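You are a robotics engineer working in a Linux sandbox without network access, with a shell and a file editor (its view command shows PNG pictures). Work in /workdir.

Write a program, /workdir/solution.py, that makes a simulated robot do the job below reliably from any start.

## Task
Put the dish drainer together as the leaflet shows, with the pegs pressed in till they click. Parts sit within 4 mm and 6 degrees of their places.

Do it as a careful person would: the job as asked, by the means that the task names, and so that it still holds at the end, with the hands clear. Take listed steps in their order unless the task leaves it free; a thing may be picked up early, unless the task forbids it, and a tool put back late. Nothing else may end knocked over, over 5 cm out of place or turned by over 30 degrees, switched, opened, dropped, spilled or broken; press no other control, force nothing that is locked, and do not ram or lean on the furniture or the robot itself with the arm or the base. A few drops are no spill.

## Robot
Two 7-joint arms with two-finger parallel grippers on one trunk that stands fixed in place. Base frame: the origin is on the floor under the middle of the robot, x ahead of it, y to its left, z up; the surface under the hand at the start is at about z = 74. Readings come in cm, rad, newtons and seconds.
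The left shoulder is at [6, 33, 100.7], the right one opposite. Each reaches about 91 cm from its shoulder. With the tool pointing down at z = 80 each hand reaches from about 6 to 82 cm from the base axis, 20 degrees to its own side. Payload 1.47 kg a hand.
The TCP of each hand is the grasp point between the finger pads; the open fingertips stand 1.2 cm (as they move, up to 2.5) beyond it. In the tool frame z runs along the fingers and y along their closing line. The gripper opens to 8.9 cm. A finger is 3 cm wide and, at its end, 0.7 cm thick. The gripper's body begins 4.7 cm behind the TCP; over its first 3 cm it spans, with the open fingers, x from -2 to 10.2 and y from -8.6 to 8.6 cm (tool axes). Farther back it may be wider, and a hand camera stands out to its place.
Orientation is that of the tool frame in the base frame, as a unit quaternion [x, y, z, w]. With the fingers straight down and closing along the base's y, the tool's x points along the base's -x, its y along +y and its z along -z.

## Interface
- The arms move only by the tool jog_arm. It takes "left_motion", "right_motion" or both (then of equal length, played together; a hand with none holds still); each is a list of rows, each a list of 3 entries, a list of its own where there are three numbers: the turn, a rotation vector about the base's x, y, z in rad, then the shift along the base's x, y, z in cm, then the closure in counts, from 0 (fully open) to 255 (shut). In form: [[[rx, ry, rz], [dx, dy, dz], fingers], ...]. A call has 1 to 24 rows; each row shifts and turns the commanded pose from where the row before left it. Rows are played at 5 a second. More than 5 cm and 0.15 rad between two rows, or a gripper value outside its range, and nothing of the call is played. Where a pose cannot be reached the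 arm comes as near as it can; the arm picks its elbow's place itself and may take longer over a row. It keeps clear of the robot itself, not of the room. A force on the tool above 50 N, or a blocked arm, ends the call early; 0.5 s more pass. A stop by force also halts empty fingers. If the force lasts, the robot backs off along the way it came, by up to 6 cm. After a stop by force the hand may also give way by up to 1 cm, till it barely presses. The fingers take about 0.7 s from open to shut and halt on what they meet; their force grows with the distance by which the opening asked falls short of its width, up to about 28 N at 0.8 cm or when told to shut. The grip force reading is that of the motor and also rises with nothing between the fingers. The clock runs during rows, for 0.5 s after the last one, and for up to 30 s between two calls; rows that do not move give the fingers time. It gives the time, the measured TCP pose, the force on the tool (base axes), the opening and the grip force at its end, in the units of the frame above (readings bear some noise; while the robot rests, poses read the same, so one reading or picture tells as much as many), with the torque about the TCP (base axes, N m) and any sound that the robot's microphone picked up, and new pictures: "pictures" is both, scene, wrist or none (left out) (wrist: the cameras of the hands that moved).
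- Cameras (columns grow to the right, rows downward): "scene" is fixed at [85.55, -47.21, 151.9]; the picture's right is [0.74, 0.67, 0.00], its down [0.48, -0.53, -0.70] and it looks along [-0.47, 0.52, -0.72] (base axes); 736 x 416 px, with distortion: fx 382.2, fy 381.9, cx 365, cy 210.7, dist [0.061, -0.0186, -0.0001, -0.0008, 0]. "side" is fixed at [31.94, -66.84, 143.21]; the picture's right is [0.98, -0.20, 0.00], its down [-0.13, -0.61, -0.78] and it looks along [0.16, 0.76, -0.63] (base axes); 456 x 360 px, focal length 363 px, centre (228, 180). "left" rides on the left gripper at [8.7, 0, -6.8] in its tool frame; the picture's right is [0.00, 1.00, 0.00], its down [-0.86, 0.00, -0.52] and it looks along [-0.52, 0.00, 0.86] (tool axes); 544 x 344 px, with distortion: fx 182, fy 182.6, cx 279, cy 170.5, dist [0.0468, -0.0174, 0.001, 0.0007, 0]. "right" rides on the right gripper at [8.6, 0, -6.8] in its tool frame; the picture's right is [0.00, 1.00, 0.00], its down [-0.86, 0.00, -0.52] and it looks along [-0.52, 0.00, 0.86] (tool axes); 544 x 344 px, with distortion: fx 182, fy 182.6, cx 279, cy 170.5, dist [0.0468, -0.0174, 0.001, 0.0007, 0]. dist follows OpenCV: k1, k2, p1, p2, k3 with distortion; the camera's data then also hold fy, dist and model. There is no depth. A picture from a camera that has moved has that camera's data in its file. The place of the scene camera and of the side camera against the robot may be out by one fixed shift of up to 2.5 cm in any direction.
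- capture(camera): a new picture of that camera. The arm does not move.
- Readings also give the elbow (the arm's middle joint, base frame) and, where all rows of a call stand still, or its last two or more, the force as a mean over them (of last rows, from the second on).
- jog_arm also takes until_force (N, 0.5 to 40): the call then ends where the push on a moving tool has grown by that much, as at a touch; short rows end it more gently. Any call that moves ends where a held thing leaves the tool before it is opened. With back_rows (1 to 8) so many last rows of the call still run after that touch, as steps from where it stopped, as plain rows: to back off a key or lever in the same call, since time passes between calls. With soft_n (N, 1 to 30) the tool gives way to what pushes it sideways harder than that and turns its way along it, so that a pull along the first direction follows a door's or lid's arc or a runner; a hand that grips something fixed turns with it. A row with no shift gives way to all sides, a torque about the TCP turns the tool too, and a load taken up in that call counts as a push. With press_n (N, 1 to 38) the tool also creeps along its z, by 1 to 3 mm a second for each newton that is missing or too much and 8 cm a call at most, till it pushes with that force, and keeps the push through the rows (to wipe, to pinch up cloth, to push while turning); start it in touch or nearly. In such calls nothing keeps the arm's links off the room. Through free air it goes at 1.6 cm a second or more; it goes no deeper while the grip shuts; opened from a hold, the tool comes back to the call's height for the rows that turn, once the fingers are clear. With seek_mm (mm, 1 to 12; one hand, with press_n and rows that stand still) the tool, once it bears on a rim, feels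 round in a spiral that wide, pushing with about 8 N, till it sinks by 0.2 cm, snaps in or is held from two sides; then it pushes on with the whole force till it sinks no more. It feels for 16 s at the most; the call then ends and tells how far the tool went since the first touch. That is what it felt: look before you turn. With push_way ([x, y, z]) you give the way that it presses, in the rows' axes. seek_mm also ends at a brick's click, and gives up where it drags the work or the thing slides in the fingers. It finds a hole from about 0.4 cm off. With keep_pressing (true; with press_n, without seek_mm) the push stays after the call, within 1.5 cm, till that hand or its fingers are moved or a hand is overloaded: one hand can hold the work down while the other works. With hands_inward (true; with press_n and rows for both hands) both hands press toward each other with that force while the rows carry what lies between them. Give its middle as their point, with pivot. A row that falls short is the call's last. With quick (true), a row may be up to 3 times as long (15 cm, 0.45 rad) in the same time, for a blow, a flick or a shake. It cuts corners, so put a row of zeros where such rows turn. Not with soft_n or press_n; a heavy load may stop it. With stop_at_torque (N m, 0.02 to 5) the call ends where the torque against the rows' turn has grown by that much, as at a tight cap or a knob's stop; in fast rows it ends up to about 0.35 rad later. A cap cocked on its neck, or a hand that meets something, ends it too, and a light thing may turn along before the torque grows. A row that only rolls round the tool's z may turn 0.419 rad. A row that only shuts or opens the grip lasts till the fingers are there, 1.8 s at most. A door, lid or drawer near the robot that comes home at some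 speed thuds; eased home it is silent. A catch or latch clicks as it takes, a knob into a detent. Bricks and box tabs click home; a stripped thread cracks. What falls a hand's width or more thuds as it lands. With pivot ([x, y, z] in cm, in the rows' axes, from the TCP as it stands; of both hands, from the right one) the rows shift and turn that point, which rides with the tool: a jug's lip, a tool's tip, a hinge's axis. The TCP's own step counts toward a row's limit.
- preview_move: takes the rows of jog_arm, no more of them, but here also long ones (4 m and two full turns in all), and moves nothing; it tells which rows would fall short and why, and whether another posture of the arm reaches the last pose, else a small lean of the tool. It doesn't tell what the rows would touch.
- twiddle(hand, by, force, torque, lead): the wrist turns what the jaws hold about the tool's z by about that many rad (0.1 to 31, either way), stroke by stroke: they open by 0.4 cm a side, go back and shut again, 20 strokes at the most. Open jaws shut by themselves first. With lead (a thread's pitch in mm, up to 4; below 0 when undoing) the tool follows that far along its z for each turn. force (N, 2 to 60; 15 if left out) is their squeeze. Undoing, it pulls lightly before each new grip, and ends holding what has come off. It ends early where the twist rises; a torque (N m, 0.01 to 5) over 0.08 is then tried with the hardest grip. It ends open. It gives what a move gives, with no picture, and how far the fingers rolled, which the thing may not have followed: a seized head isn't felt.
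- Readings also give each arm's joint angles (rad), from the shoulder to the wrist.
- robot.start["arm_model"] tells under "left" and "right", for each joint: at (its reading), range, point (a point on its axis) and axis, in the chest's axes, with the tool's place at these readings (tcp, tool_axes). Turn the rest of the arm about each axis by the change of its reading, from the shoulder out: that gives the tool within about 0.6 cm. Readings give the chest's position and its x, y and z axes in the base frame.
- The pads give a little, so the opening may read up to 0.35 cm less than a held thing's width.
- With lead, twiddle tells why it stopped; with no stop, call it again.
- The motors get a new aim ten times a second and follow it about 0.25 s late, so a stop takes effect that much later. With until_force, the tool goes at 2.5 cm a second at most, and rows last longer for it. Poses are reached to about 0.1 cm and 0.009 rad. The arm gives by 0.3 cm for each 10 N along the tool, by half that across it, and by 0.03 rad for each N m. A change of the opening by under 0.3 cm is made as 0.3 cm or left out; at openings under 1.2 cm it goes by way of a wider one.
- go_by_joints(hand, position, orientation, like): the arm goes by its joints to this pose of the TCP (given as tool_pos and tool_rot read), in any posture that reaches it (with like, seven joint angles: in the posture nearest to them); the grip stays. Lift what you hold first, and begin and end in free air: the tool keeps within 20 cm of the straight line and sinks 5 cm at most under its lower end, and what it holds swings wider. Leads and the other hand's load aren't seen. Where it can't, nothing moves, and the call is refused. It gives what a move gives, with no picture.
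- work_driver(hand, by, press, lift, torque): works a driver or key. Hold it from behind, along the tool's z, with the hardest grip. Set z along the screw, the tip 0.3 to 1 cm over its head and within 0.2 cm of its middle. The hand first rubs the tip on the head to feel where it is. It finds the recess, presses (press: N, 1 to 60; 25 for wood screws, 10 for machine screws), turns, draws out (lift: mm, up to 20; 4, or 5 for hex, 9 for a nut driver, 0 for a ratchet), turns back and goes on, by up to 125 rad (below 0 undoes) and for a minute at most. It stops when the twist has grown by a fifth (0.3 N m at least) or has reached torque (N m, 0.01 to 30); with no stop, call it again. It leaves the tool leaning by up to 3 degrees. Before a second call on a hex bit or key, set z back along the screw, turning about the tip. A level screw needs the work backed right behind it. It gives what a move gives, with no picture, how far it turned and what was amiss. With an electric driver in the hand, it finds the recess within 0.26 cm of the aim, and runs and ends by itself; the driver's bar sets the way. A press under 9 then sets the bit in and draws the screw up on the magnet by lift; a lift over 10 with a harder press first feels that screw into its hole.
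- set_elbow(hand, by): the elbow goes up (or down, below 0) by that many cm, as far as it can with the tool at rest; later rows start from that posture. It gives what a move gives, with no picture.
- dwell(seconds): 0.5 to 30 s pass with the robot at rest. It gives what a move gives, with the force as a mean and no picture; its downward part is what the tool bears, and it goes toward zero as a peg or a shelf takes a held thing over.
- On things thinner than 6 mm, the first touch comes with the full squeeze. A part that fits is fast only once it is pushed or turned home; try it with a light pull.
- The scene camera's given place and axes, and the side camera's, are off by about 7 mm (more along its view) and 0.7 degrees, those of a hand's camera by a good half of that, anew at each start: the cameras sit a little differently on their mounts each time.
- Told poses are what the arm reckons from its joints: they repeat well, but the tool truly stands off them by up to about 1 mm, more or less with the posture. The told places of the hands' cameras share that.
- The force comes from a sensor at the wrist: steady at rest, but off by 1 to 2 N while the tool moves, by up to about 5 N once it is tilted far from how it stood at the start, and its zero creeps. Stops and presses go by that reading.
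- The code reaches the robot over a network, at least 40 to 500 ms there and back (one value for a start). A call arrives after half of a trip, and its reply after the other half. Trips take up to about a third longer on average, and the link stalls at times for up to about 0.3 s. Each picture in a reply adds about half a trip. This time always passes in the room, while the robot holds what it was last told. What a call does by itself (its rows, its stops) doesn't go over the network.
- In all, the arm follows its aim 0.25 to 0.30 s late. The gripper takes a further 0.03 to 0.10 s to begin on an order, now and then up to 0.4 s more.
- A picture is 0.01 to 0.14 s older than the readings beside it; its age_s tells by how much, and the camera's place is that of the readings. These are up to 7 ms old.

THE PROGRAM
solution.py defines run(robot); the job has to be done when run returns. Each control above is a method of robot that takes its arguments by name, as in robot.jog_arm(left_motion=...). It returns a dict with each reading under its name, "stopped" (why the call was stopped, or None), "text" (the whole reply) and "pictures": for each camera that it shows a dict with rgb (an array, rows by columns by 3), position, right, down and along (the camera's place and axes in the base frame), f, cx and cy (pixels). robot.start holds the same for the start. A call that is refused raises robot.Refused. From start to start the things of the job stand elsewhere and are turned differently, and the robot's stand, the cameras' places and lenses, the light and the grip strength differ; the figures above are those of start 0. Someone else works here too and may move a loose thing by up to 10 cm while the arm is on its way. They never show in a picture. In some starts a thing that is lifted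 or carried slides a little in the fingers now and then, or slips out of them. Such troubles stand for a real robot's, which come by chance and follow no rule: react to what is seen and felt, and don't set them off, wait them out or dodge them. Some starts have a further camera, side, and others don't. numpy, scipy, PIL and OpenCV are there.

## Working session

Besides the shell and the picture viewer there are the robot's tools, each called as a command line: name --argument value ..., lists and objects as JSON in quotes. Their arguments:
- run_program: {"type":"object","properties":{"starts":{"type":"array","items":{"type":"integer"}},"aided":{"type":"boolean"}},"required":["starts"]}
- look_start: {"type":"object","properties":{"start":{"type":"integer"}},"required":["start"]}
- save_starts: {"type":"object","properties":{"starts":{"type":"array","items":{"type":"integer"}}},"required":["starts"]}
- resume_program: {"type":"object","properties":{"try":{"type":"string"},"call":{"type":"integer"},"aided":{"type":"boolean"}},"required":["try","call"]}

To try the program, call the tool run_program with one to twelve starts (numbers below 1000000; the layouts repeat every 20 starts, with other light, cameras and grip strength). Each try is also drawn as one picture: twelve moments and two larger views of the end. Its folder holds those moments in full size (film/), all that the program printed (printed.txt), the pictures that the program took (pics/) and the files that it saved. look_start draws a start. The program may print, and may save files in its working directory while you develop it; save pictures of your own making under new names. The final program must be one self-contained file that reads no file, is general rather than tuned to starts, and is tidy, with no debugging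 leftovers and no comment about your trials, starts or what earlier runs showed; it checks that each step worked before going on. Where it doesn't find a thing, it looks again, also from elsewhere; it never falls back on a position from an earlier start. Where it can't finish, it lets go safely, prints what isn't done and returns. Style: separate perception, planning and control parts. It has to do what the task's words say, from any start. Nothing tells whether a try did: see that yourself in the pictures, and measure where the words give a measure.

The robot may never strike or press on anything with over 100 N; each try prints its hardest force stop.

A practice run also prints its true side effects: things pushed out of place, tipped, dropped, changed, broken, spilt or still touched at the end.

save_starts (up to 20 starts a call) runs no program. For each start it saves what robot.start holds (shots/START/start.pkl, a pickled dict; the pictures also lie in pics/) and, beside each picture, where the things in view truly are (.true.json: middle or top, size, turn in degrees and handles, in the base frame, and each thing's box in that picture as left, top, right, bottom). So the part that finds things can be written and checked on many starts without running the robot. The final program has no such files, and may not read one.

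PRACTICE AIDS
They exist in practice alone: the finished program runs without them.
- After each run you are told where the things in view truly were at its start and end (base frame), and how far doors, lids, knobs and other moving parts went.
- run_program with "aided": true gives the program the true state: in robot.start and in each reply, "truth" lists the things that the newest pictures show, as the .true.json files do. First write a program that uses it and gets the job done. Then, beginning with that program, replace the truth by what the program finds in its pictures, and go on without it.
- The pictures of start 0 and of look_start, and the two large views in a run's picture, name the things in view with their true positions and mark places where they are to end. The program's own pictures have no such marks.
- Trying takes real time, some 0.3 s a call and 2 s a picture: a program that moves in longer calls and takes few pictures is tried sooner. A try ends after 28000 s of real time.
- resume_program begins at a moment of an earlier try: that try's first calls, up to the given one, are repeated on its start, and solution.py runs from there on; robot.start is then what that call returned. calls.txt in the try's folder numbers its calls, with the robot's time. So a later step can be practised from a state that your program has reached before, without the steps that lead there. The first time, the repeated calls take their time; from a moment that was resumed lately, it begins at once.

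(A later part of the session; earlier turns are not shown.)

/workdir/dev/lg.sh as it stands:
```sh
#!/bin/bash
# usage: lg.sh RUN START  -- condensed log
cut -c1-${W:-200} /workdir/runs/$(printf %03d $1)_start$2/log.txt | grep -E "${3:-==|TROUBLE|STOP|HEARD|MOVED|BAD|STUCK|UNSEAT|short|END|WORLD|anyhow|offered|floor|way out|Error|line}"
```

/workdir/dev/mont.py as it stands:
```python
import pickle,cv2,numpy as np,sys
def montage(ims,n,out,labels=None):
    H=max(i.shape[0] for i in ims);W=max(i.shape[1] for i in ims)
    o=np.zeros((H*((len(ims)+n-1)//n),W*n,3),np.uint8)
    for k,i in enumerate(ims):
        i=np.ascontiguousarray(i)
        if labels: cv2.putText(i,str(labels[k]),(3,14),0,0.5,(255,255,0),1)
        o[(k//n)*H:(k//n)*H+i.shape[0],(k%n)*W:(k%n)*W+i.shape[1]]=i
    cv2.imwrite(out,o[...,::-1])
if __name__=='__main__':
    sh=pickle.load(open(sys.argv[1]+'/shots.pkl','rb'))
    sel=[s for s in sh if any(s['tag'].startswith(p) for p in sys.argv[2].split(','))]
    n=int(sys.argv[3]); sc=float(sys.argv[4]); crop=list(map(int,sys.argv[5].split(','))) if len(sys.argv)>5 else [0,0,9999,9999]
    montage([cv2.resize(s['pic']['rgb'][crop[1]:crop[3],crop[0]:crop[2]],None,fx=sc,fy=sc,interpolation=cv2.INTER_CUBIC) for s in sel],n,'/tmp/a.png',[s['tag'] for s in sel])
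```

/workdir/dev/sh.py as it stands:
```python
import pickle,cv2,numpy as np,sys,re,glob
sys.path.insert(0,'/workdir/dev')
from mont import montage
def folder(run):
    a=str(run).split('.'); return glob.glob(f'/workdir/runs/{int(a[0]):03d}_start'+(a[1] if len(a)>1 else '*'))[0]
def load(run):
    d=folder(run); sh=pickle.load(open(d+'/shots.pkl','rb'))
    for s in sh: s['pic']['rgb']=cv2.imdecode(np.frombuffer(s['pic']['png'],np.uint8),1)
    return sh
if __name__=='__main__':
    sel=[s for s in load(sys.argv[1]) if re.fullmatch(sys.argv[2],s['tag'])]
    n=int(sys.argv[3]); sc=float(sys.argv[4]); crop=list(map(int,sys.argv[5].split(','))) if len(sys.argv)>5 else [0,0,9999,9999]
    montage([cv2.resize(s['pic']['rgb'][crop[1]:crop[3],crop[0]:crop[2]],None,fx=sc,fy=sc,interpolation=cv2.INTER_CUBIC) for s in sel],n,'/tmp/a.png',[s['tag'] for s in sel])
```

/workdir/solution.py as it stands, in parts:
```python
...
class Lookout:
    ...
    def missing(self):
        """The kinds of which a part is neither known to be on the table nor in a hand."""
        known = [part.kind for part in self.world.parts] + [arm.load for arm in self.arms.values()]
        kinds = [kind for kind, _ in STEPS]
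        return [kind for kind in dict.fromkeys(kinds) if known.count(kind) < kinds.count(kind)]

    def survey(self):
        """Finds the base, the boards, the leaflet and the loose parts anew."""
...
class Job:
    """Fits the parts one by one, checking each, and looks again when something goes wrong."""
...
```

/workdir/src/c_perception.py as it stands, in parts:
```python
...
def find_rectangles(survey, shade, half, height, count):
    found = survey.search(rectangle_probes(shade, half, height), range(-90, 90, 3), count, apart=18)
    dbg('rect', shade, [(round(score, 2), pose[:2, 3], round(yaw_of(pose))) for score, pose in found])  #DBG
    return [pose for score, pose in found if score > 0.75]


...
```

View /tmp/a.png

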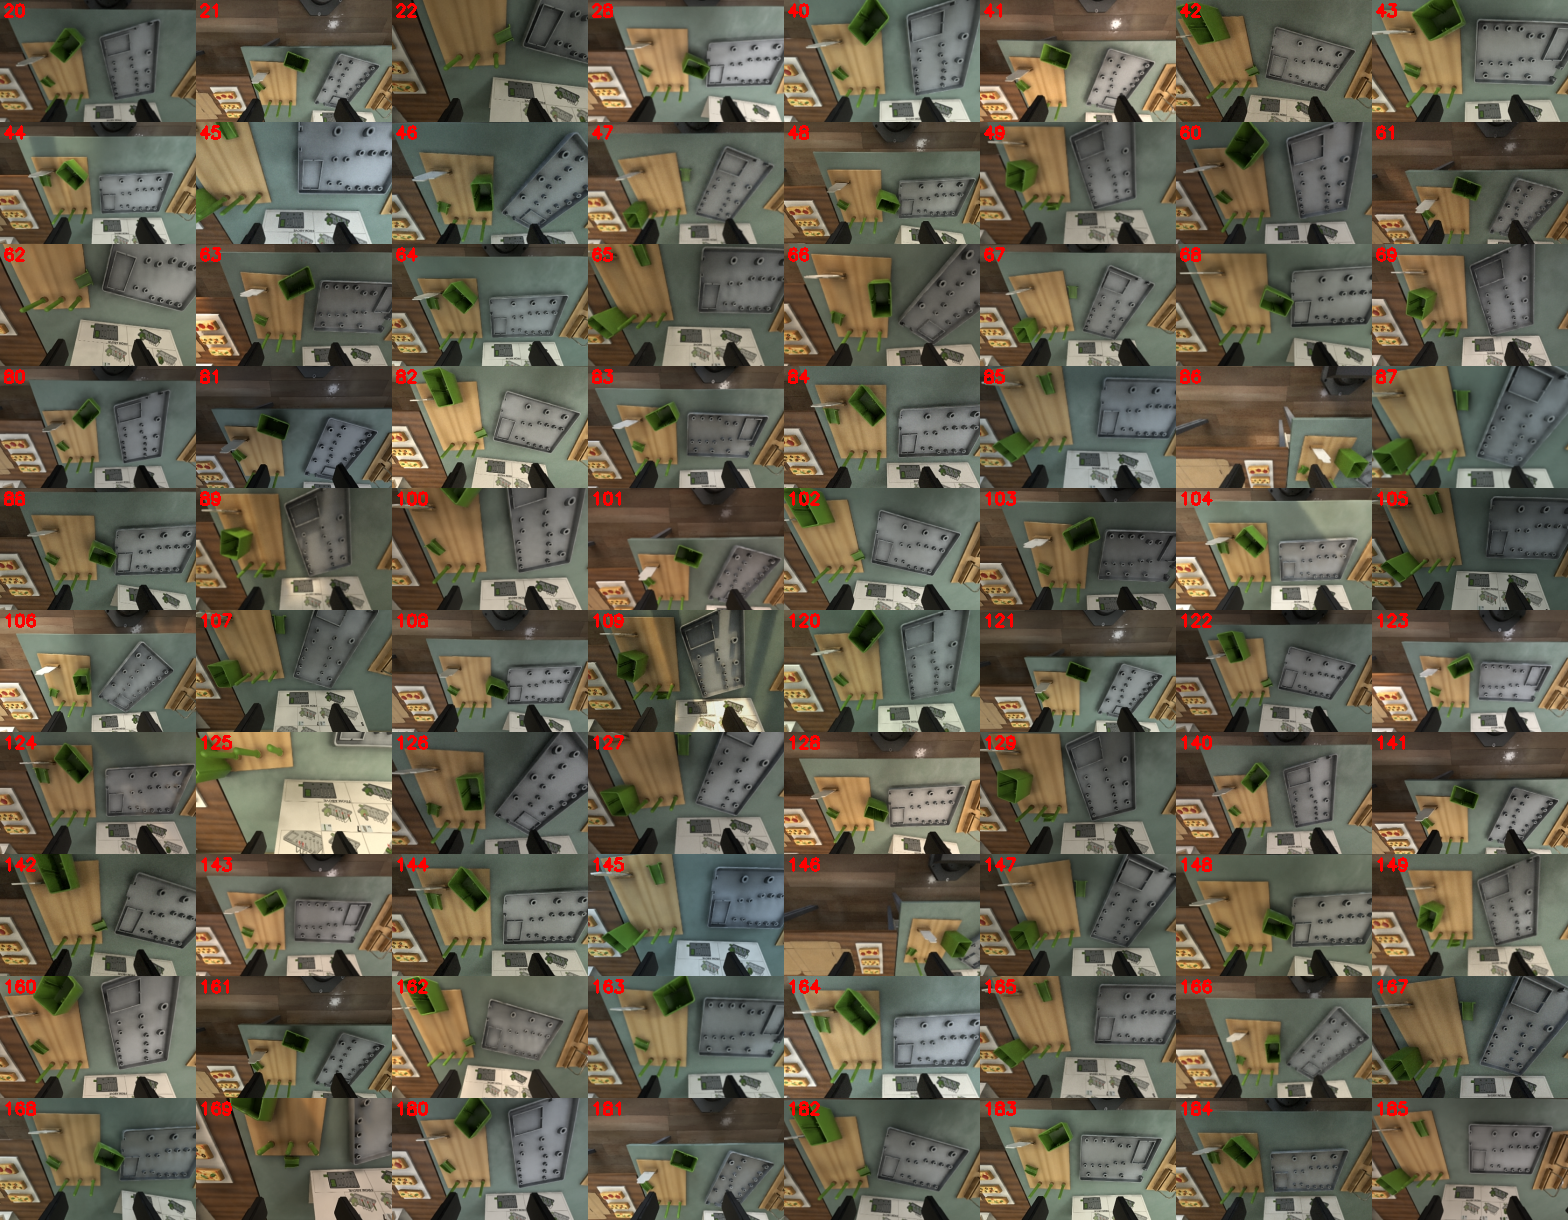

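```bash
cd /workdir; export OMP_NUM_THREADS=1; pkill -f cover.py; cat /tmp/cover.txt | tail -n +14 | cut -c1-200; cat build.sh; cat > dev/exp4.py <<'E'
def _survey(robot):
    job=Job(robot)
    try: job.lookout.survey(); print(len(job.world.parts), [k.name for k in job.lookout.missing()])
    except Trouble as t: print('TROUBLE',t)
_run=_survey
E
sed -i 's/if score > 0.75\]/if score > 0.4]/' src/c_perception.py; ./build.sh dev/exp4.py; tail -5 solution.py
```

```text
     211 board [ 50. -39.  78.] nopick
cup narrow 12 / 12 8s w5.6/l80/c2 w5.6/l0/c1 w5.6/l52/c4 w5.6/l70/c3 w5.6/l0/c1 w5.6/l15/c2 w5.6/l15/c2 w5.6/l52/c4 w5.6/l80/c2 w5.6/l0/c1 w5.6/l0/c1 w5.6/l0/c1
cup top 12 / 12 12s w5.6/l0/c1 w5.6/l0/c1 w5.6/l0/c1 w5.6/l0/c2 w5.6/l0/c1 w5.6/l15/c2 w5.6/l0/c1 w5.6/l0/c1 w5.6/l0/c1 w5.6/l0/c1 w5.6/l0/c1 w5.6/l0/c1
divider flat 11 / 12 4s w4.76/l0/c3 w4.76/l0/c2 w4.76/l0/c2 w4.76/l0/c3 w4.76/l0/c2 w4.76/l0/c3 w4.76/l0/c2 w4.76/l0/c2 w4.76/l0/c2 w4.76/l0/c2 w4.76/l0/c2
     207 base [47. -2. 75.] nopick
peg flat 12 / 12 10s w1.25/l0/c2 w1.25/l0/c3 w1.25/l0/c2 w1.25/l0/c2 w1.25/l0/c6 w1.25/l15/c3 w1.25/l15/c4 w1.25/l0/c2 w1.25/l0/c2 w1.25/l0/c2 w1.25/l15/c2 w1.25/l0/c2
tall hoop flat 11 / 12 8s w0.6/l0/c3 w0.6/l0/c3 w0.6/l0/c6 w0.6/l0/c6 -talw0.6/l0/c3 w0.6/l0/c3 w0.6/l0/c3 w0.6/l0/c3 w0.6/l0/c3 w0.6/l0/c3 w0.6/l0/c3
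     211 base [47.  2. 75.] nopick
low hoop flat 11 / 12 12s w0.6/l0/c4 -tal-tal-loww0.6/l0/c2 w0.6/l0/c3 w0.6/l0/c4 w0.6/l0/c3 -tal-tal-tal-low-loww0.6/l0/c3 w0.6/l0/c3 w0.6/l0/c6 w0.6/l0/c4 -tal-tal-loww0.6/l0/c2 -tal-tal-tal-loww0.6
     201 base [63.  5. 75.] nopick
#!/bin/bash
cd /workdir
if [ "$1" = final ]; then cat src/*.py | grep -v '#DBG' > solution.py; else cat src/*.py dev/truthworld.py $1 dev/hooks.py > solution.py; fi
python3 -c "import solution" && wc -l solution.py
2595 solution.py
    try: _run(Spy(robot))
    except Exception: dbg(traceback.format_exc()); raise
    finally:
        dbg('END t',D['t'],'calls',D['calls'],'pics',len(D['shots']))
        pickle.dump(D['shots'],open('shots.pkl','wb')); open('log.txt','w').write('\n'.join(D['log'])+'\n')
```

run_program --starts '[109,89,104,125,41,128,145,81,105,169,86,23]' --aided true

```text
start 109: the program ran to its end; ended at 643 s after 318 calls; force stops 0; side effects: none; picture: runs/022_start109/film.png
truly, at the start (base frame, cm): drainer base middle [41.0, -10.2, 75.6], turned -161.0 degrees; tall hoop middle [49.0, 38.8, 79.8], turned -90.0 degrees; tall hoop middle [49.1, 23.8, 79.8], turned -90.0 degrees; tall hoop middle [33.9, 31.3, 79.8], turned -90.0 degrees; tall hoop middle [33.9, 23.8, 79.8], turned -90.0 degrees; low hoop middle [49.1, 31.3, 78.1], turned -90.0 degrees; low hoop middle [33.8, 38.8, 78.1], turned -90.0 degrees; cutlery cup middle [41.4, -43.2, 79.6], turned -117.0 degrees; cup divider middle [31.5, -44.0, 80.5], turned -90.0 degrees; drain spout middle [58.7, -36.9, 75.5], turned 87.0 degrees; glass peg middle [52.5, -30.5, 80.8], turned 90.0 degrees; glass peg middle [52.5, -37.0, 80.8], turned 90.0 degrees; glass peg middle [52.5, -43.5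, 80.8], turned 90.0 degrees; cutlery cup board middle [41.5, -38.5, 75.7], turned -90.0 degrees; hoop board middle [41.5, 31.3, 75.6], turned -90.0 degrees; leaflet middle [71.6, -8.4, 87.3], turned -88.0 degrees
truly, at the end (base frame, cm): drainer base middle [41.0, -10.2, 75.6], turned -161.0 degrees; tall hoop middle [49.0, 38.8, 79.8], turned -90.0 degrees; tall hoop middle [49.1, 23.8, 79.8], turned -90.0 degrees; tall hoop middle [33.9, 31.3, 79.8], turned -90.0 degrees; tall hoop middle [33.9, 23.8, 79.8], turned -90.0 degrees; low hoop middle [49.1, 31.3, 78.1], turned -90.0 degrees; low hoop middle [33.8, 38.8, 78.1], turned -90.0 degrees; cutlery cup middle [41.4, -43.2, 79.6], turned -117.0 degrees; cup divider middle [31.5, -44.0, 80.5], turned -90.0 degrees; drain spout middle [58.7, -36.9, 75.5], turned 87.0 degrees; glass peg middle [52.5, -30.5, 80.8], turned 90.0 degrees; glass peg middle [52.5, -37.0, 80.8], turned 90.0 degrees; glass peg middle [52.5, -43.5, 80.8], turned 90.0 degrees; cutlery cup board middle [41.5, -38.5, 75.7], turned -90.0 degrees; hoop board middle [41.5, 31.3, 75.6], turned -90.0 degrees; pepperoni pizza slice middle [46.5, -70.0, 76.0], turned -87.0 degrees
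Looking again, as the right camera couldn't be calibrated on the base.
Looking again, as the right camera couldn't be calibrated on the base.
Looking again, as the right camera couldn't be calibrated on the base.
Looking again, as the right camera couldn't be calibrated on the base.
Looking again, as the right camera couldn't be calibrated on the base.
Looking again, as the right camera couldn't be calibrated on the base.
Looking again, as the right camera couldn't be calibrated on the base.
Looking again, as the right camera couldn't be calibrated on the base.
Not fitted: spout, tall hoop, tall hoop, tall hoop, tall hoop, low hoop, low hoop, cup, divider, peg, peg, peg

start 89: the program ran to its end; ended at 3808 s after 2414 calls; force stops 0; side effects: none; picture: runs/022_start89/film.png
truly, at the start (base frame, cm): drainer base middle [41.0, -10.2, 75.6], turned -161.0 degrees; tall hoop middle [49.0, 38.8, 79.8], turned -90.0 degrees; tall hoop middle [49.1, 23.8, 79.8], turned -90.0 degrees; tall hoop middle [33.9, 31.3, 79.8], turned -90.0 degrees; tall hoop middle [33.9, 23.8, 79.8], turned -90.0 degrees; low hoop middle [49.1, 31.3, 78.1], turned -90.0 degrees; low hoop middle [33.8, 38.8, 78.1], turned -90.0 degrees; cutlery cup middle [41.4, -43.2, 79.6], turned -117.0 degrees; cup divider middle [31.5, -44.0, 80.5], turned -90.0 degrees; drain spout middle [58.7, -36.9, 75.5], turned 87.0 degrees; glass peg middle [52.5, -30.5, 80.8], turned 90.0 degrees; glass peg middle [52.5, -37.0, 80.8], turned 90.0 degrees; glass peg middle [52.5, -43.5, 80.8], turned 90.0 degrees; hoop board middle [41.5, 31.3, 75.6], turned -90.0 degrees; cutlery cup board middle [41.5, -38.5, 75.7], turned -90.0 degrees; leaflet middle [71.6, -8.4, 87.3],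 turned -88.0 degrees
truly, at the end (base frame, cm): drainer base middle [41.0, -10.2, 75.6], turned -161.0 degrees; tall hoop middle [41.6, -10.3, 76.3], turned -80.0 degrees; tall hoop middle [47.9, -10.9, 79.8], turned -161.0 degrees; tall hoop middle [51.4, -9.7, 79.8], turned -160.0 degrees; tall hoop middle [54.8, -8.5, 79.8], turned -161.0 degrees; low hoop middle [49.1, 31.3, 78.1], turned -90.0 degrees; low hoop middle [33.8, 38.8, 78.1], turned -90.0 degrees; cutlery cup middle [41.4, -43.2, 79.6], turned -117.0 degrees; cup divider middle [31.5, -44.0, 80.5], turned -90.0 degrees; drain spout middle [22.3, -10.9, 75.9], turned -161.0 degrees; glass peg middle [52.5, -30.5, 80.8], turned 90.0 degrees; glass peg middle [52.5, -37.0, 80.8], turned 90.0 degrees; glass peg middle [52.5, -43.5, 80.8], turned 90.0 degrees; cutlery cup board middle [41.5, -38.5, 75.7], turned -90.0 degrees; hoop board middle [41.5, 31.3, 75.6], turned -90.0 degrees; pepperoni pizza slice middle [46.5, -70.0, 76.0], turned -87.0 degrees
Searching, as the tall hoop slipped out of the fingers.
Looking again, as the tall hoop wasn't found.
Looking again, as the tall hoop wasn't found.
Looking again, as the tall hoop wasn't found.
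Looking again, as the tall hoop wasn't found.
Looking again, as the tall hoop wasn't found.
Looking again, as the tall hoop wasn't found.
Looking again, as the tall hoop wasn't found.
Looking again, as the tall hoop wasn't found.
Not fitted: tall hoop, low hoop, low hoop, cup, divider, peg, peg, peg

start 104: the program ran to its end; ended at 1206 s after 637 calls; force stops 0; side effects: none; picture: runs/022_start104/film.png
truly, at the start (base frame, cm): drainer base middle [48.6, 4.2, 75.6], turned -88.0 degrees; tall hoop middle [54.1, 45.4, 79.8], turned -93.0 degrees; tall hoop middle [53.2, 30.5, 79.8], turned -93.0 degrees; tall hoop middle [38.5, 38.8, 79.8], turned -93.0 degrees; tall hoop middle [38.0, 31.3, 79.8], turned -93.0 degrees; low hoop middle [53.6, 37.9, 78.1], turned -93.0 degrees; low hoop middle [38.9, 46.3, 78.1], turned -93.0 degrees; cutlery cup middle [37.4, -21.8, 79.6], turned -49.0 degrees; cup divider middle [36.9, -34.0, 80.5], turned -90.0 degrees; drain spout middle [41.5, -36.7, 76.0], turned -6.0 degrees; glass peg middle [57.8, -20.3, 80.8], turned 90.0 degrees; glass peg middle [57.8, -26.8, 80.8], turned 90.0 degrees; glass peg middle [57.9, -33.3, 80.8], turned 90.0 degrees; hoop board middle [46.1, 38.4, 75.6], turned -93.0 degrees; cutlery cup board middle [46.9, -28.4, 75.7], turned -90.0 degrees; leaflet middle [74.7, 4.6, 87.3], turned -89.0 degrees
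truly, at the end (base frame, cm): drainer base middle [48.6, 4.2, 75.6], turned -88.0 degrees; tall hoop middle [51.4, 7.0, 79.8], turned -87.0 degrees; tall hoop middle [51.3, 10.6, 79.8], turned -87.0 degrees; tall hoop middle [51.2, 14.2, 79.8], turned -87.0 degrees; tall hoop middle [51.0, 17.8, 79.8], turned -87.0 degrees; low hoop middle [51.8, -0.2, 78.1], turned -87.0 degrees; low hoop middle [51.6, 3.4, 78.1], turned -87.0 degrees; cutlery cup middle [53.1, -6.8, 79.6], turned -88.0 degrees; cup divider middle [53.1, -6.7, 80.9], turned -87.0 degrees; drain spout middle [43.9, -13.9, 75.9], turned -88.0 degrees; glass peg middle [40.7, 15.4, 81.0], turned 63.0 degrees; glass peg middle [41.0, 6.9, 81.0], turned 45.0 degrees; glass peg middle [41.3, -1.5, 81.0], turned 23.0 degrees; hoop board middle [46.1, 38.4, 75.6], turned -93.0 degrees; pepperoni pizza slice middle [51.5, -60.0, 76.0], turned -87.0 degrees
Looking again, as the fingers missed the spout.
All parts are fitted.

start 125: the program ran to its end; ended at 5448 s after 2951 calls; force stops 0; side effects: none; picture: runs/022_start125/film.png
truly, at the start (base frame, cm): drainer base middle [38.5, 0.8, 75.6], turned -91.0 degrees; tall hoop middle [51.5, 40.2, 79.8], turned -85.0 degrees; tall hoop middle [52.7, 25.3, 79.8], turned -85.0 degrees; tall hoop middle [37.0, 31.5, 79.8], turned -85.0 degrees; tall hoop middle [37.6, 24.1, 79.8], turned -85.0 degrees; low hoop middle [52.1, 32.8, 78.1], turned -85.0 degrees; low hoop middle [36.3, 39.0, 78.1], turned -85.0 degrees; cutlery cup middle [52.0, -51.2, 79.5], turned -58.0 degrees; cup divider middle [30.0, -45.4, 80.5], turned -86.0 degrees; drain spout middle [29.6, -34.0, 76.0], turned 11.0 degrees; glass peg middle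 [49.9, -30.3, 80.8], turned 94.0 degrees; glass peg middle [50.4, -36.8, 80.8], turned 94.0 degrees; glass peg middle [50.9, -43.3, 80.8], turned 94.0 degrees; leaflet middle [67.7, -9.0, 87.3], turned -92.0 degrees; hoop board middle [44.5, 32.1, 75.6], turned -85.0 degrees; cutlery cup board middle [39.6, -39.1, 75.7], turned -86.0 degrees
truly, at the end (base frame, cm): drainer base middle [38.5, 0.8, 75.6], turned -91.0 degrees; tall hoop middle [41.6, 3.4, 79.8], turned -91.0 degrees; tall hoop middle [41.7, 7.2, 79.8], turned -91.0 degrees; tall hoop middle [41.7, 10.6, 79.8], turned -91.0 degrees; tall hoop middle [41.8, 14.2, 79.8], turned -91.0 degrees; low hoop middle [41.5, -3.8, 78.1], turned -91.0 degrees; low hoop middle [41.5, -0.2, 78.1], turned -91.0 degrees; cutlery cup middle [42.5, -10.6, 79.6], turned -91.0 degrees; cup divider middle [31.4, -41.4, 80.5], turned -87.0 degrees; drain spout middle [32.7, -17.0, 75.9], turned -91.0 degrees; glass peg middle [51.9, -28.1, 80.8], turned 93.0 degrees; glass peg middle [52.2, -34.6, 80.8], turned 93.0 degrees; glass peg middle [52.5, -41.1, 80.8], turned 93.0 degrees; cutlery cup board middle [41.3, -36.6, 75.7], turned -87.0 degrees; pepperoni pizza slice middle [46.5, -70.0, 76.0], turned -87.0 degrees; hoop board middle [44.5, 32.1, 75.6], turned -85.0 degrees
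Looking again, as the divider isn't where it was.
Looking again, as the divider wasn't found.
Looking again, as the divider wasn't found.
Looking again, as the divider wasn't found.
Looking again, as the divider wasn't found.
Looking again, as the divider wasn't found.
Looking again, as the divider wasn't found.
Looking again, as the divider wasn't found.
Not fitted: divider, peg, peg, peg

start 41: the program ran to its end; ended at 1637 s after 926 calls; force stops 0; side effects: none; picture: runs/022_start41/film.png
truly, at the start (base frame, cm): drainer base middle [60.3, 1.8, 75.6], turned -15.0 degrees; tall hoop middle [72.0, 42.1, 79.8], turned -90.0 degrees; tall hoop middle [72.0, 27.1, 79.8], turned -90.0 degrees; tall hoop middle [56.8, 34.6, 79.8], turned -90.0 degrees; tall hoop middle [56.8, 27.1, 79.8], turned -90.0 degrees; low hoop middle [72.0, 34.6, 78.1], turned -90.0 degrees; low hoop middle [56.8, 42.1, 78.1], turned -90.0 degrees; cutlery cup middle [44.9, -23.6, 79.4], turned 158.0 degrees; cup divider middle [51.4, -40.0, 80.5], turned -92.0 degrees; drain spout middle [60.5, -44.4, 76.0], turned -148.0 degrees; glass peg middle [72.9, -27.2, 80.8], turned 88.0 degrees; glass peg middle [72.6, -33.7, 80.8], turned 88.0 degrees; glass peg middle [72.4, -40.2, 80.8], turned 88.0 degrees; hoop board middle [64.4, 34.6, 75.6], turned -90.0 degrees; cutlery cup board middle [61.6, -34.8, 75.7], turned -92.0 degrees
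truly, at the end (base frame, cm): drainer base middle [60.3, 1.8, 75.6], turned -15.0 degrees; tall hoop middle [58.4, 5.4, 79.8], turned 165.0 degrees; tall hoop middle [55.0, 6.3, 79.8], turned 165.0 degrees; tall hoop middle [51.6, 7.4, 79.8], turned -15.0 degrees; tall hoop middle [48.1, 8.3, 79.8], turned -15.0 degrees; low hoop middle [65.4, 3.5, 78.1], turned -15.0 degrees; low hoop middle [61.9, 4.5, 78.1], turned -15.0 degrees; cutlery cup middle [72.2, 2.9, 79.6], turned -15.0 degrees; cup divider middle [72.2, 2.9, 80.9], turned -15.0 degrees; drain spout middle [76.1, -8.1, 75.9], turned -15.0 degrees; glass peg middle [47.3, -2.3, 81.0], turned 75.0 degrees; glass peg middle [55.5, -4.5, 81.0], turned 74.0 degrees; glass peg middle [63.8, -6.7, 81.0], turned 64.0 degrees
Offering it anew, as the spout can't be made out in the left hand.
Offering it anew, as the spout can't be made out in the left hand.
Offering it anew, as the spout can't be made out in the left hand.
Offering it anew, as the spout can't be made out in the left hand.
All parts are fitted.

start 128: the program ran to its end; ended at 1135 s after 647 calls; force stops 0; side effects: none; picture: runs/022_start128/film.png
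truly, at the start (base frame, cm): drainer base middle [50.8, 12.5, 75.6], turned -87.0 degrees; tall hoop middle [57.2, 54.1, 79.8], turned -80.0 degrees; tall hoop middle [59.8, 39.3, 79.8], turned -80.0 degrees; tall hoop middle [43.5, 44.0, 79.8], turned -80.0 degrees; tall hoop middle [44.9, 36.6, 79.8], turned -80.0 degrees; low hoop middle [58.5, 46.7, 78.1], turned -80.0 degrees; low hoop middle [42.2, 51.4, 78.1], turned -80.0 degrees; cutlery cup middle [49.1, -9.4, 79.4], turned -24.0 degrees; cup divider middle [41.5, -29.0, 80.5], turned -90.0 degrees; drain spout middle [53.4, -32.3, 76.0], turned -127.0 degrees; glass peg middle [62.5, -15.5, 80.8], turned 90.0 degrees; glass peg middle [62.5, -22.0, 80.8], turned 90.0 degrees; glass peg middle [62.5, -28.5, 80.8], turned 90.0 degrees; cutlery cup board middle [51.5, -23.5, 75.7], turned -90.0 degrees; hoop board middle [51.0, 45.4, 75.6], turned -80.0 degrees
truly, at the end (base frame, cm): drainer base middle [50.8, 12.5, 75.6], turned -87.0 degrees; tall hoop middle [53.7, 15.3, 79.8], turned -87.0 degrees; tall hoop middle [53.5, 19.0, 79.8], turned -87.0 degrees; tall hoop middle [53.4, 22.6, 79.8], turned -87.0 degrees; tall hoop middle [53.2, 26.1, 79.8], turned 93.0 degrees; low hoop middle [54.0, 8.1, 78.1], turned -87.0 degrees; low hoop middle [53.8, 11.8, 78.1], turned -87.0 degrees; cutlery cup middle [55.4, 1.6, 79.6], turned -87.0 degrees; cup divider middle [55.4, 1.6, 80.9], turned -88.0 degrees; drain spout middle [46.1, -5.6, 75.9], turned -87.0 degrees; glass peg middle [42.9, 23.7, 81.0], turned 153.0 degrees; glass peg middle [43.2, 15.2, 81.0], turned 63.0 degrees; glass peg middle [43.6, 6.8, 81.0], turned 62.0 degrees; hoop board middle [51.0, 45.4, 75.6], turned -80.0 degrees
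Searching, as the tall hoop slipped out of the fingers.
Searching, as the divider slipped out of the fingers.
All parts are fitted.

start 145: the program ran to its end; ended at 972 s after 538 calls; force stops 0; side effects: none; picture: runs/022_start145/film.png
truly, at the start (base frame, cm): drainer base middle [38.5, 0.8, 75.6], turned -91.0 degrees; tall hoop middle [51.5, 40.2, 79.8], turned -85.0 degrees; tall hoop middle [52.7, 25.3, 79.8], turned -85.0 degrees; tall hoop middle [37.0, 31.5, 79.8], turned -85.0 degrees; tall hoop middle [37.6, 24.1, 79.8], turned -85.0 degrees; low hoop middle [52.1, 32.8, 78.1], turned -85.0 degrees; low hoop middle [36.3, 39.0, 78.1], turned -85.0 degrees; cutlery cup middle [52.0, -51.2, 79.5], turned -58.0 degrees; cup divider middle [30.0, -45.4, 80.5], turned -86.0 degrees; drain spout middle [29.6, -34.0, 76.0], turned 11.0 degrees; glass peg middle [49.9, -30.3, 80.8], turned 94.0 degrees; glass peg middle [50.4, -36.8, 80.8], turned 94.0 degrees; glass peg middle [50.9, -43.3, 80.8], turned 94.0 degrees; hoop board middle [44.5, 32.1, 75.6], turned -85.0 degrees; cutlery cup board middle [39.6, -39.1, 75.7], turned -86.0 degrees; leaflet middle [67.7, -9.0, 87.3], turned -92.0 degrees
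truly, at the end (base frame, cm): drainer base middle [38.5, 0.7, 75.6], turned -91.0 degrees; tall hoop middle [41.6, 3.4, 79.8], turned -91.0 degrees; tall hoop middle [41.6, 7.0, 79.8], turned -91.0 degrees; tall hoop middle [41.7, 10.6, 79.8], turned -91.0 degrees; tall hoop middle [41.8, 14.2, 79.8], turned -91.0 degrees; low hoop middle [41.5, -3.8, 78.1], turned -91.0 degrees; low hoop middle [41.5, -0.2, 78.1], turned -91.0 degrees; cutlery cup middle [42.5, -10.5, 79.6], turned -91.0 degrees; cup divider middle [42.5, -10.4, 80.9], turned 89.0 degrees; drain spout middle [32.7, -17.1, 75.9], turned -91.0 degrees; glass peg middle [31.3, 12.4, 81.0], turned 59.0 degrees; glass peg middle [31.2, 3.9, 81.0], turned 60.0 degrees; glass peg middle [31.0, -4.6, 81.0], turned 59.0 degrees; cutlery cup board middle [39.5, -39.1, 75.7], turned -86.0 degrees; pepperoni pizza slice middle [46.5, -70.0, 76.0], turned -87.0 degrees; hoop board middle [44.5, 32.1, 75.6], turned -85.0 degrees
All parts are fitted.

start 81: the program ran to its end; ended at 1152 s after 589 calls; force stops 0; side effects: none; picture: runs/022_start81/film.png
truly, at the start (base frame, cm): drainer base middle [60.3, 1.8, 75.6], turned -15.0 degrees; tall hoop middle [72.0, 42.1, 79.8], turned -90.0 degrees; tall hoop middle [72.0, 27.1, 79.8], turned -90.0 degrees; tall hoop middle [56.8, 34.6, 79.8], turned -90.0 degrees; tall hoop middle [56.8, 27.1, 79.8], turned -90.0 degrees; low hoop middle [72.0, 34.6, 78.1], turned -90.0 degrees; low hoop middle [56.8, 42.1, 78.1], turned -90.0 degrees; cutlery cup middle [44.9, -23.6, 79.4], turned 158.0 degrees; cup divider middle [51.4, -40.0, 80.5], turned -92.0 degrees; drain spout middle [60.5, -44.4, 76.0], turned -148.0 degrees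; glass peg middle [72.9, -27.2, 80.8], turned 88.0 degrees; glass peg middle [72.6, -33.7, 80.8], turned 88.0 degrees; glass peg middle [72.4, -40.2, 80.8], turned 88.0 degrees; cutlery cup board middle [61.6, -34.8, 75.7], turned -92.0 degrees; hoop board middle [64.4, 34.6, 75.6], turned -90.0 degrees
truly, at the end (base frame, cm): drainer base middle [60.3, 1.8, 75.6], turned -15.0 degrees; tall hoop middle [55.0, 6.4, 79.8], turned -15.0 degrees; tall hoop middle [51.5, 7.4, 79.8], turned 164.0 degrees; tall hoop middle [48.0, 8.2, 79.8], turned -15.0 degrees; tall hoop middle [58.5, 5.4, 79.8], turned 165.0 degrees; low hoop middle [65.4, 3.5, 78.1], turned -15.0 degrees; low hoop middle [61.9, 4.5, 78.1], turned -15.0 degrees; cutlery cup middle [72.1, 3.0, 79.6], turned -15.0 degrees; cup divider middle [72.1, 3.0, 80.9], turned 165.0 degrees; drain spout middle [76.1, -8.3, 75.9], turned -15.0 degrees; glass peg middle [47.2, -2.3, 81.0], turned 91.0 degrees; glass peg middle [55.5, -4.5, 81.0], turned 75.0 degrees; glass peg middle [63.7, -6.7, 81.0], turned 86.0 degrees
Searching, as the spout slipped out of the fingers.
Searching, as the tall hoop slipped out of the fingers.
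All parts are fitted.

start 105: the program ran to its end; ended at 882 s after 557 calls; force stops 0; side effects: none; picture: runs/022_start105/film.png
truly, at the start (base frame, cm): drainer base middle [38.5, 0.8, 75.6], turned -91.0 degrees; tall hoop middle [51.5, 40.2, 79.8], turned -85.0 degrees; tall hoop middle [52.7, 25.3, 79.8], turned -85.0 degrees; tall hoop middle [37.0, 31.5, 79.8], turned -85.0 degrees; tall hoop middle [37.6, 24.1, 79.8], turned -85.0 degrees; low hoop middle [52.1, 32.8, 78.1], turned -85.0 degrees; low hoop middle [36.3, 39.0, 78.1], turned -85.0 degrees; cutlery cup middle [52.0, -51.2, 79.5], turned -58.0 degrees; cup divider middle [30.0, -45.4, 80.5], turned -86.0 degrees; drain spout middle [29.6, -34.0, 76.0], turned 11.0 degrees; glass peg middle [49.9, -30.3, 80.8], turned 94.0 degrees; glass peg middle [50.4, -36.8, 80.8], turned 94.0 degrees; glass peg middle [50.9, -43.3, 80.8], turned 94.0 degrees; hoop board middle [44.5, 32.1, 75.6], turned -85.0 degrees; cutlery cup board middle [39.6, -39.1, 75.7], turned -86.0 degrees; leaflet middle [67.7, -9.0, 87.3], turned -92.0 degrees
truly, at the end (base frame, cm): drainer base middle [38.5, 0.8, 75.6], turned -91.0 degrees; tall hoop middle [41.6, 3.4, 79.8], turned -91.0 degrees; tall hoop middle [41.6, 7.0, 79.8], turned -91.0 degrees; tall hoop middle [41.8, 10.6, 79.8], turned -91.0 degrees; tall hoop middle [41.8, 14.2, 79.8], turned -91.0 degrees; low hoop middle [41.4, -3.8, 78.1], turned -91.0 degrees; low hoop middle [41.5, -0.2, 78.1], turned -91.0 degrees; cutlery cup middle [42.5, -10.4, 79.6], turned -91.0 degrees; cup divider middle [42.6, -10.4, 80.9], turned 89.0 degrees; drain spout middle [32.6, -17.0, 75.9], turned -91.0 degrees; glass peg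 middle [31.3, 12.5, 81.0], turned 59.0 degrees; glass peg middle [31.1, 4.0, 81.0], turned 60.0 degrees; glass peg middle [31.1, -4.6, 81.0], turned 59.0 degrees; cutlery cup board middle [39.5, -39.1, 75.7], turned -86.0 degrees; pepperoni pizza slice middle [46.5, -70.0, 76.0], turned -87.0 degrees; hoop board middle [44.5, 32.1, 75.6], turned -85.0 degrees
All parts are fitted.

start 169: the program ran to its end; ended at 927 s after 543 calls; force stops 0; side effects: none; picture: runs/022_start169/film.png
truly, at the start (base frame, cm): drainer base middle [41.0, -10.2, 75.6], turned -161.0 degrees; tall hoop middle [49.1, 38.8, 79.8], turned -90.0 degrees; tall hoop middle [49.1, 23.8, 79.8], turned -90.0 degrees; tall hoop middle [33.9, 31.2, 79.8], turned -90.0 degrees; tall hoop middle [33.9, 23.7, 79.8], turned -90.0 degrees; low hoop middle [49.1, 31.3, 78.1], turned -90.0 degrees; low hoop middle [33.9, 38.7, 78.1], turned -90.0 degrees; cutlery cup middle [41.4, -43.2, 79.6], turned -117.0 degrees; cup divider middle [31.5, -44.0, 80.5], turned -90.0 degrees; drain spout middle [58.7, -36.9, 75.5], turned 87.0 degrees; glass peg middle [52.5, -30.5, 80.8], turned 90.0 degrees; glass peg middle [52.5, -37.0, 80.8], turned 90.0 degrees; glass peg middle [52.5, -43.5, 80.8], turned 90.0 degrees; cutlery cup board middle [41.5, -38.5, 75.7], turned -90.0 degrees; leaflet middle [71.6, -8.4, 87.3], turned -88.0 degrees; hoop board middle [41.5, 31.3, 75.6], turned -90.0 degrees
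truly, at the end (base frame, cm): drainer base middle [41.0, -10.2, 75.6], turned -161.0 degrees; tall hoop middle [44.6, -12.2, 79.8], turned -161.0 degrees; tall hoop middle [47.9, -10.9, 79.8], turned -161.0 degrees; tall hoop middle [51.4, -9.8, 79.8], turned -161.0 degrees; tall hoop middle [54.8, -8.6, 79.8], turned -161.0 degrees; low hoop middle [37.8, -14.5, 78.1], turned -160.0 degrees; low hoop middle [41.2, -13.3, 78.1], turned -161.0 degrees; cutlery cup middle [31.8, -17.8, 79.6], turned 19.0 degrees; cup divider middle [31.8, -17.9, 80.9], turned 19.0 degrees; drain spout middle [22.3, -10.8, 75.9], turned -161.0 degrees; glass peg middle [49.4, 0.6, 81.0], turned 49.0 degrees; glass peg middle [41.4, -2.1, 81.0], turned 49.0 degrees; glass peg middle [33.4, -4.9, 81.0], turned 49.0 degrees; cutlery cup board middle [41.5, -38.5, 75.7], turned -90.0 degrees; hoop board middle [41.5, 31.3, 75.6], turned -90.0 degrees; pepperoni pizza slice middle [46.5, -70.0, 76.0], turned -87.0 degrees
All parts are fitted.

start 86: the program ran to its end; ended at 885 s after 474 calls; force stops 0; side effects: none; picture: runs/022_start86/film.png
truly, at the start (base frame, cm): drainer base middle [51.3, -9.1, 75.6], turned -34.0 degrees; tall hoop middle [63.0, 34.0, 79.8], turned -93.0 degrees; tall hoop middle [62.1, 19.0, 79.8], turned -93.0 degrees; tall hoop middle [47.4, 27.4, 79.8], turned -93.0 degrees; tall hoop middle [46.9, 19.9, 79.8], turned -93.0 degrees; low hoop middle [62.5, 26.5, 78.1], turned -93.0 degrees; low hoop middle [47.8, 34.9, 78.1], turned -93.0 degrees; cutlery cup middle [47.8, -32.6, 79.6], turned 93.0 degrees; cup divider middle [42.4, -46.7, 80.5], turned -92.0 degrees; drain spout middle [57.4, -50.7, 76.0], turned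 -23.0 degrees; glass peg middle [63.8, -34.0, 80.8], turned 88.0 degrees; glass peg middle [63.6, -40.5, 80.8], turned 88.0 degrees; glass peg middle [63.4, -47.0, 80.8], turned 88.0 degrees; hoop board middle [54.9, 27.0, 75.6], turned -93.0 degrees; pepperoni pizza slice middle [56.5, -75.0, 76.0], turned -87.0 degrees; cutlery cup board middle [52.5, -41.6, 75.7], turned -92.0 degrees
truly, at the end (base frame, cm): drainer base middle [51.4, -9.1, 75.6], turned -34.0 degrees; tall hoop middle [50.8, -5.1, 79.8], turned -34.0 degrees; tall hoop middle [47.8, -3.1, 79.8], turned -34.0 degrees; tall hoop middle [44.9, -1.0, 79.8], turned -34.0 degrees; tall hoop middle [41.9, 1.0, 79.8], turned -34.0 degrees; low hoop middle [56.7, -9.1, 78.1], turned -34.0 degrees; low hoop middle [53.7, -7.1, 78.1], turned 146.0 degrees; cutlery cup middle [63.0, -12.0, 79.6], turned 146.0 degrees; cup divider middle [63.1, -12.0, 80.9], turned -34.0 degrees; drain spout middle [63.1, -23.7, 75.9], turned -34.0 degrees; glass peg middle [37.6, -8.8, 81.0], turned 56.0 degrees; glass peg middle [44.7, -13.5, 81.0], turned 57.0 degrees; glass peg middle [51.7, -18.3, 81.0], turned 56.0 degrees; cutlery cup board middle [52.5, -41.6, 75.7], turned -92.0 degrees
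All parts are fitted.

start 23: the program ran to its end; ended at 1097 s after 667 calls; force stops 0; side effects: none; picture: runs/022_start23/film.png
truly, at the start (base frame, cm): drainer base middle [48.8, -8.8, 75.6], turned 88.0 degrees; tall hoop middle [59.9, 32.5, 79.8], turned -94.0 degrees; tall hoop middle [59.0, 17.5, 79.8], turned -94.0 degrees; tall hoop middle [44.3, 25.9, 79.8], turned -94.0 degrees; tall hoop middle [43.8, 18.5, 79.8], turned -94.0 degrees; low hoop middle [59.5, 25.0, 78.1], turned -94.0 degrees; low hoop middle [44.8, 33.4, 78.1], turned -94.0 degrees; cutlery cup middle [38.1, -32.6, 79.6], turned -156.0 degrees; cup divider middle [40.8, -46.5, 80.5], turned -93.0 degrees; drain spout middle [53.6, -49.1, 76.0], turned -119.0 degrees; glass peg middle [62.4, -34.1, 80.8], turned 87.0 degrees; glass peg middle [62.1, -40.6, 80.8], turned 87.0 degrees; glass peg middle [61.8, -47.1, 80.8], turned 87.0 degrees; hoop board middle [51.9, 25.5, 75.6], turned -94.0 degrees; cutlery cup board middle [51.0, -41.5, 75.7], turned -93.0 degrees; leaflet middle [80.8, -8.3, 87.3], turned -88.0 degrees
truly, at the end (base frame, cm): drainer base middle [48.8, -8.8, 75.6], turned 88.0 degrees; tall hoop middle [45.7, -11.3, 79.8], turned -92.0 degrees; tall hoop middle [45.5, -14.9, 79.8], turned -92.0 degrees; tall hoop middle [45.5, -18.5, 79.8], turned -92.0 degrees; tall hoop middle [45.3, -22.1, 79.8], turned -92.0 degrees; low hoop middle [46.0, -4.2, 78.1], turned 88.0 degrees; low hoop middle [45.8, -7.9, 78.1], turned -92.0 degrees; cutlery cup middle [44.9, 2.7, 79.6], turned -92.0 degrees; cup divider middle [44.9, 2.8, 80.9], turned 88.0 degrees; drain spout middle [54.9, 8.9, 75.9], turned 88.0 degrees; glass peg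 middle [55.8, -20.5, 81.0], turned 178.0 degrees; glass peg middle [56.1, -12.0, 81.0], turned 177.0 degrees; glass peg middle [56.4, -3.4, 81.0], turned 162.0 degrees; cutlery cup board middle [51.0, -41.5, 75.7], turned -93.0 degrees
Searching, as the low hoop slipped out of the fingers.
Searching, as the low hoop slipped out of the fingers.
All parts are fitted.
```

```bash
cd /workdir/dev; head -12 ../runs/022_start109/log.txt | cut -c1-220; echo; W=170 ./lg.sh 22 125 '==|TROUBLE|STOP|MOVED|BAD|WORLD|holder|board' | sed -n 1,70p
```

```text
rect base [(0.47, array([ 34., -10.]), -75)]
rect wood [(1.37, array([41., 31.]), 3), (1.09, array([ 42., -38.]), 0)]
leaflet 1.635 [62. -9.] 3.0
orient [(13, 160), (14, 168)]
orient [(29, 274), (39, 276)]
TROUBLE calib the right camera couldn't be calibrated on the base call 39
rect base [(0.49, array([ 34., -10.]), -75)]
rect wood [(1.37, array([41., 32.]), 0), (1.13, array([ 41., -39.]), 0)]
leaflet 1.596 [62. -9.] 3.0
orient [(17, 160), (24, 168)]
orient [(28, 274), (38, 276)]
TROUBLE Rcalib the right camera couldn't be calibrated on the base call 81

board 421 513 [ 39.61 -39.16  73.77] 4.734
 holder ['peg'] [0.99 0.79 0.84 0.87 0.81]
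 holder ['peg'] [0.97 0.88 0.88 0.81 0.83]
 holder ['peg'] [0.77 0.57 0.64 0.59 0.65]
 holder ['peg'] [ 0.  -0.1 -0.1 -0.1 -0.1]
 holder ['peg'] [ 0.  -0.1 -0.1 -0.1 -0.1]
 holder ['peg'] [ 0.  -0.1 -0.1 -0.1 -0.1]
 holder ['peg'] [0.99 0.79 0.84 0.87 0.81]
 holder ['peg'] [0.97 0.88 0.88 0.81 0.83]
 holder ['peg'] [0.77 0.57 0.64 0.59 0.65]
 holder ['divider'] [0.97 0.4  0.49]
board 469 513 [44.62 32.18 73.78] 4.772
 holder ['tall hoop', 'low hoop'] [0.86 0.13 0.31 0.08 0.1  0.11]
 holder ['tall hoop', 'low hoop'] [ 0.81 -0.06 -0.05  0.17 -0.1   0.05]
 holder ['tall hoop', 'low hoop'] [0.05 0.05 0.1  0.81 0.15 0.02]
 holder ['tall hoop', 'low hoop'] [ 0.97 -0.06  0.21  0.07  0.1   0.11]
 holder ['tall hoop', 'low hoop'] [ 0.11 -0.01  0.01  0.83 -0.01 -0.05]
 holder ['tall hoop', 'low hoop'] [ 0.96  0.13 -0.03  0.15  0.09  0.05]
WORLD t 190.2 12 base T d=[-0.02 -0.1 ] yaw=0.1
== 0spo_ right cost 1.2 lean 10 w 3.4 at [0.3 0.  1.3] fitting True aside False t 190.2 call 98
  MOVED drain spout [ 32.8 -17.1  79.8] [ 32.7 -17.   75.9] -91.0 4 0spo_out call 149
== 1tal_ left cost 0.0 lean 20 w 0.6 at [0.  0.  9.5] fitting True aside False t 288.4 call 150
  MOVED cutlery cup board [ 39.6 -39.1  75.7] [ 41.3 -36.6  75.7] -87.0 0 1tal_near call 174
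== 2tal_ left cost 0.0 lean 20 w 0.6 at [0.  0.  9.5] fitting True aside False t 350.4 call 183
== 3tal_ left cost 0.0 lean 20 w 0.6 at [0.  0.  9.5] fitting True aside False t 415.9 call 220
== 4tal_ left cost 0.0 lean 20 w 0.6 at [0.  0.  9.5] fitting True aside False t 474.3 call 253
== 5low_ left cost 0.0 lean 20 w 0.6 at [0.  0.  6.1] fitting True aside False t 534.1 call 285
== 6low_ left cost 0.0 lean 20 w 0.6 at [0.  0.  6.1] fitting True aside False t 594.1 call 319
== 7cup_ right cost 0.0 lean 10 w 5.6 at [0.  0.  7.8] fitting True aside False t 645.0 call 347
  STOP 386 near stopped in row 2 (right hand): it sank and bears again, or is held from two sides; the commanded pose is now the measured one 1.8 5.59 [45.37, 5.33, 101.3
  MOVED cutlery cup [ 42.5 -10.4  82.6] [ 42.5 -10.6  79.6] -91.0 0 7cup_out call 389
== 8div_ right cost 0.0 lean 0 w 0.3 at [ 0.   0.  10.3] fitting True aside False t 724.3 call 390
 part see 25 176 [-0.28 -0.21  0.05] T d=[ 4.24 -1.35 -0.04] yaw=-1.2 tilt=3/0.5 BAD
TROUBLE 8div_see the divider isn't where it was call 398
board 469 520 [ 41.4  -36.61  73.77] 3.182
 holder ['peg'] [0.93 0.79 0.68 0.77 0.81]
 holder ['peg'] [0.95 0.85 0.85 0.83 0.77]
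 holder ['peg'] [0.98 0.86 0.85 0.85 0.84]
 holder ['divider'] [0.26 0.25 0.22]
board 466 484 [44.62 32.19 73.74] 4.804
 holder ['tall hoop', 'low hoop'] [ 0.06 -0.03  0.04  0.01 -0.1   0.09]
 holder ['tall hoop', 'low hoop'] [ 0.03 -0.09 -0.07  0.   -0.1  -0.1 ]
 holder ['tall hoop', 'low hoop'] [ 0.01  0.06 -0.04  0.   -0.09 -0.1 ]
 holder ['tall hoop', 'low hoop'] [ 0.02 -0.07  0.    0.   -0.1   0.1 ]
 holder ['tall hoop', 'low hoop'] [ 0.03 -0.07 -0.08  0.   -0.1  -0.1 ]
 holder ['tall hoop', 'low hoop'] [ 0.02 -0.04 -0.06  0.   -0.09 -0.1 ]
WORLD t 858.3 11 base T d=[-0.03 -0.11] yaw=-0.1
 anyhow divider [(101, 266), (103, 198), (82, 188), (135, 260), (109, 198), (112, 210)] T d=[-1.85  4.82 51.75] yaw=-87.6 tilt=3/89.3 BAD
 anyhow divider [(86, 257), (164, 314), (92, 293), (109, 331), (101, 293), (122, 337)] T d=[ 1.38  5.62 51.77] yaw=-83.6 tilt=3/90.2 BAD
 anyhow divider [(59, 189), (66, 195), (71, 165), (67, 172), (67, 165), (49, 210)] T d=[ 0.68 12.46 44.85] yaw=-87.5 tilt=3/92.3 BAD
 anyhow divider [(126, 395), (162, 399), (157, 348), (176, 397), (164, 342), (111, 397)] T d=[ -8.85  58.26 -15.74] yaw=-46.7 tilt=3/25.3 BAD
 anyhow divider [(266, 422), (256, 418), (44, 127), (176, 397), (135, 410), (219, 436)] T d=[  7.24  26.38 -34.65] yaw=88.0 tilt=3/92.0 BAD
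  MOVED leaflet [67.7 -9.  87.3] [70.4 -8.7 87.3] -90.0 0 8div_Rclose call 560
 anyhow divider [(169, 454), (112, 471), (137, 532), (119, 498), (93, 479), (149, 456)] T d=[ 29.35 -31.08  -5.36] yaw=7.5 tilt=3/17.0 BAD
 anyhow divider [(190, 320), (124, 214), (102, 196), (177, 310), (201, 323), (172, 294)] T d=[-42.93  41.81 -14.28] yaw=-6.8 tilt=3/84.1 BAD
 anyhow divider [(131, 353), (109, 257), (132, 355), (105, 291), (121, 298), (120, 295)] T d=[  9.66  22.51 -51.52] yaw=85.6 tilt=3/69.9 BAD
 holder ['divider'] [0.31 0.17 0.23]
 anyhow divider [(171, 281), (136, 252), (59, 126), (54, 130), (146, 262), (114, 202)] T d=[-41.92  43.63 -13.44] yaw=1.0 tilt=3/88.4 BAD
 anyhow divider [(99, 208), (93, 215), (87, 210), (93, 197), (87, 221), (104, 238)] T d=[-55.42   2.68  -9.44] yaw=5.2 tilt=3/90.1 BAD
 anyhow divider [(81, 227), (68, 224), (64, 236), (72, 239), (61, 212), (63, 171)] T d=[ 7.53 -1.98 22.06] yaw=-79.8 tilt=3/92.6 BAD
 anyhow divider [(91, 208), (92, 204), (105, 192), (78, 256), (64, 227), (153, 233)] T d=[ 18.01  12.18 -83.82] yaw=-73.2 tilt=3/85.1 BAD
 anyhow divider [(159, 444), (144, 400), (170, 411), (156, 402), (144, 397), (131, 385)] T d=[ 49.01 -62.13 -24.71] yaw=-66.1 tilt=3/19.6 BAD
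 anyhow divider [(184, 378), (202, 380), (150, 273), (226, 364), (190, 374), (160, 374)] T d=[-1.79 11.56 30.45] yaw=81.7 tilt=3/93.8 BAD
 anyhow divider [(292, 518), (226, 497), (227, 501), (221, 492), (242, 500), (218, 508)] T d=[ 1.49 11.02 30.8 ] yaw=87.5 tilt=3/91.4 BAD
 anyhow divider [(103, 286), (87, 300), (144, 349), (136, 354), (79, 274), (85, 264)] T d=[32.48 57.07 96.25] yaw=-84.0 tilt=3/58.0 BAD
 anyhow divider [(206, 323), (168, 370), (197, 359), (221, 347), (193, 290), (238, 312)] T d=[ 1.   11.7  26.95] yaw=82.6 tilt=3/94.9 BAD
 anyhow divider [(204, 511), (221, 515), (246, 514), (281, 516), (249, 515), (227, 507)] T d=[ 1.99 10.73 30.88] yaw=88.8 tilt=3/90.5 BAD
TROUBLE 8div_Rclose the divider wasn't found call 802
board 470 517 [ 41.39 -36.62  73.77] 3.201
 holder ['peg'] [0.97 0.86 0.8  0.84 0.84]
```

```bash
cd /workdir/dev; export OMP_NUM_THREADS=1; python3 - <<'E'
from sh import *
sh=load('22.109')
sel=[s for s in sh if s['tag']=='over'][3:5]+[s for s in sh if s['tag']=='calib'][:4]
montage([s['pic']['rgb'] for s in sel],3,'/tmp/a.png')
E
```

```text
(no output)
```

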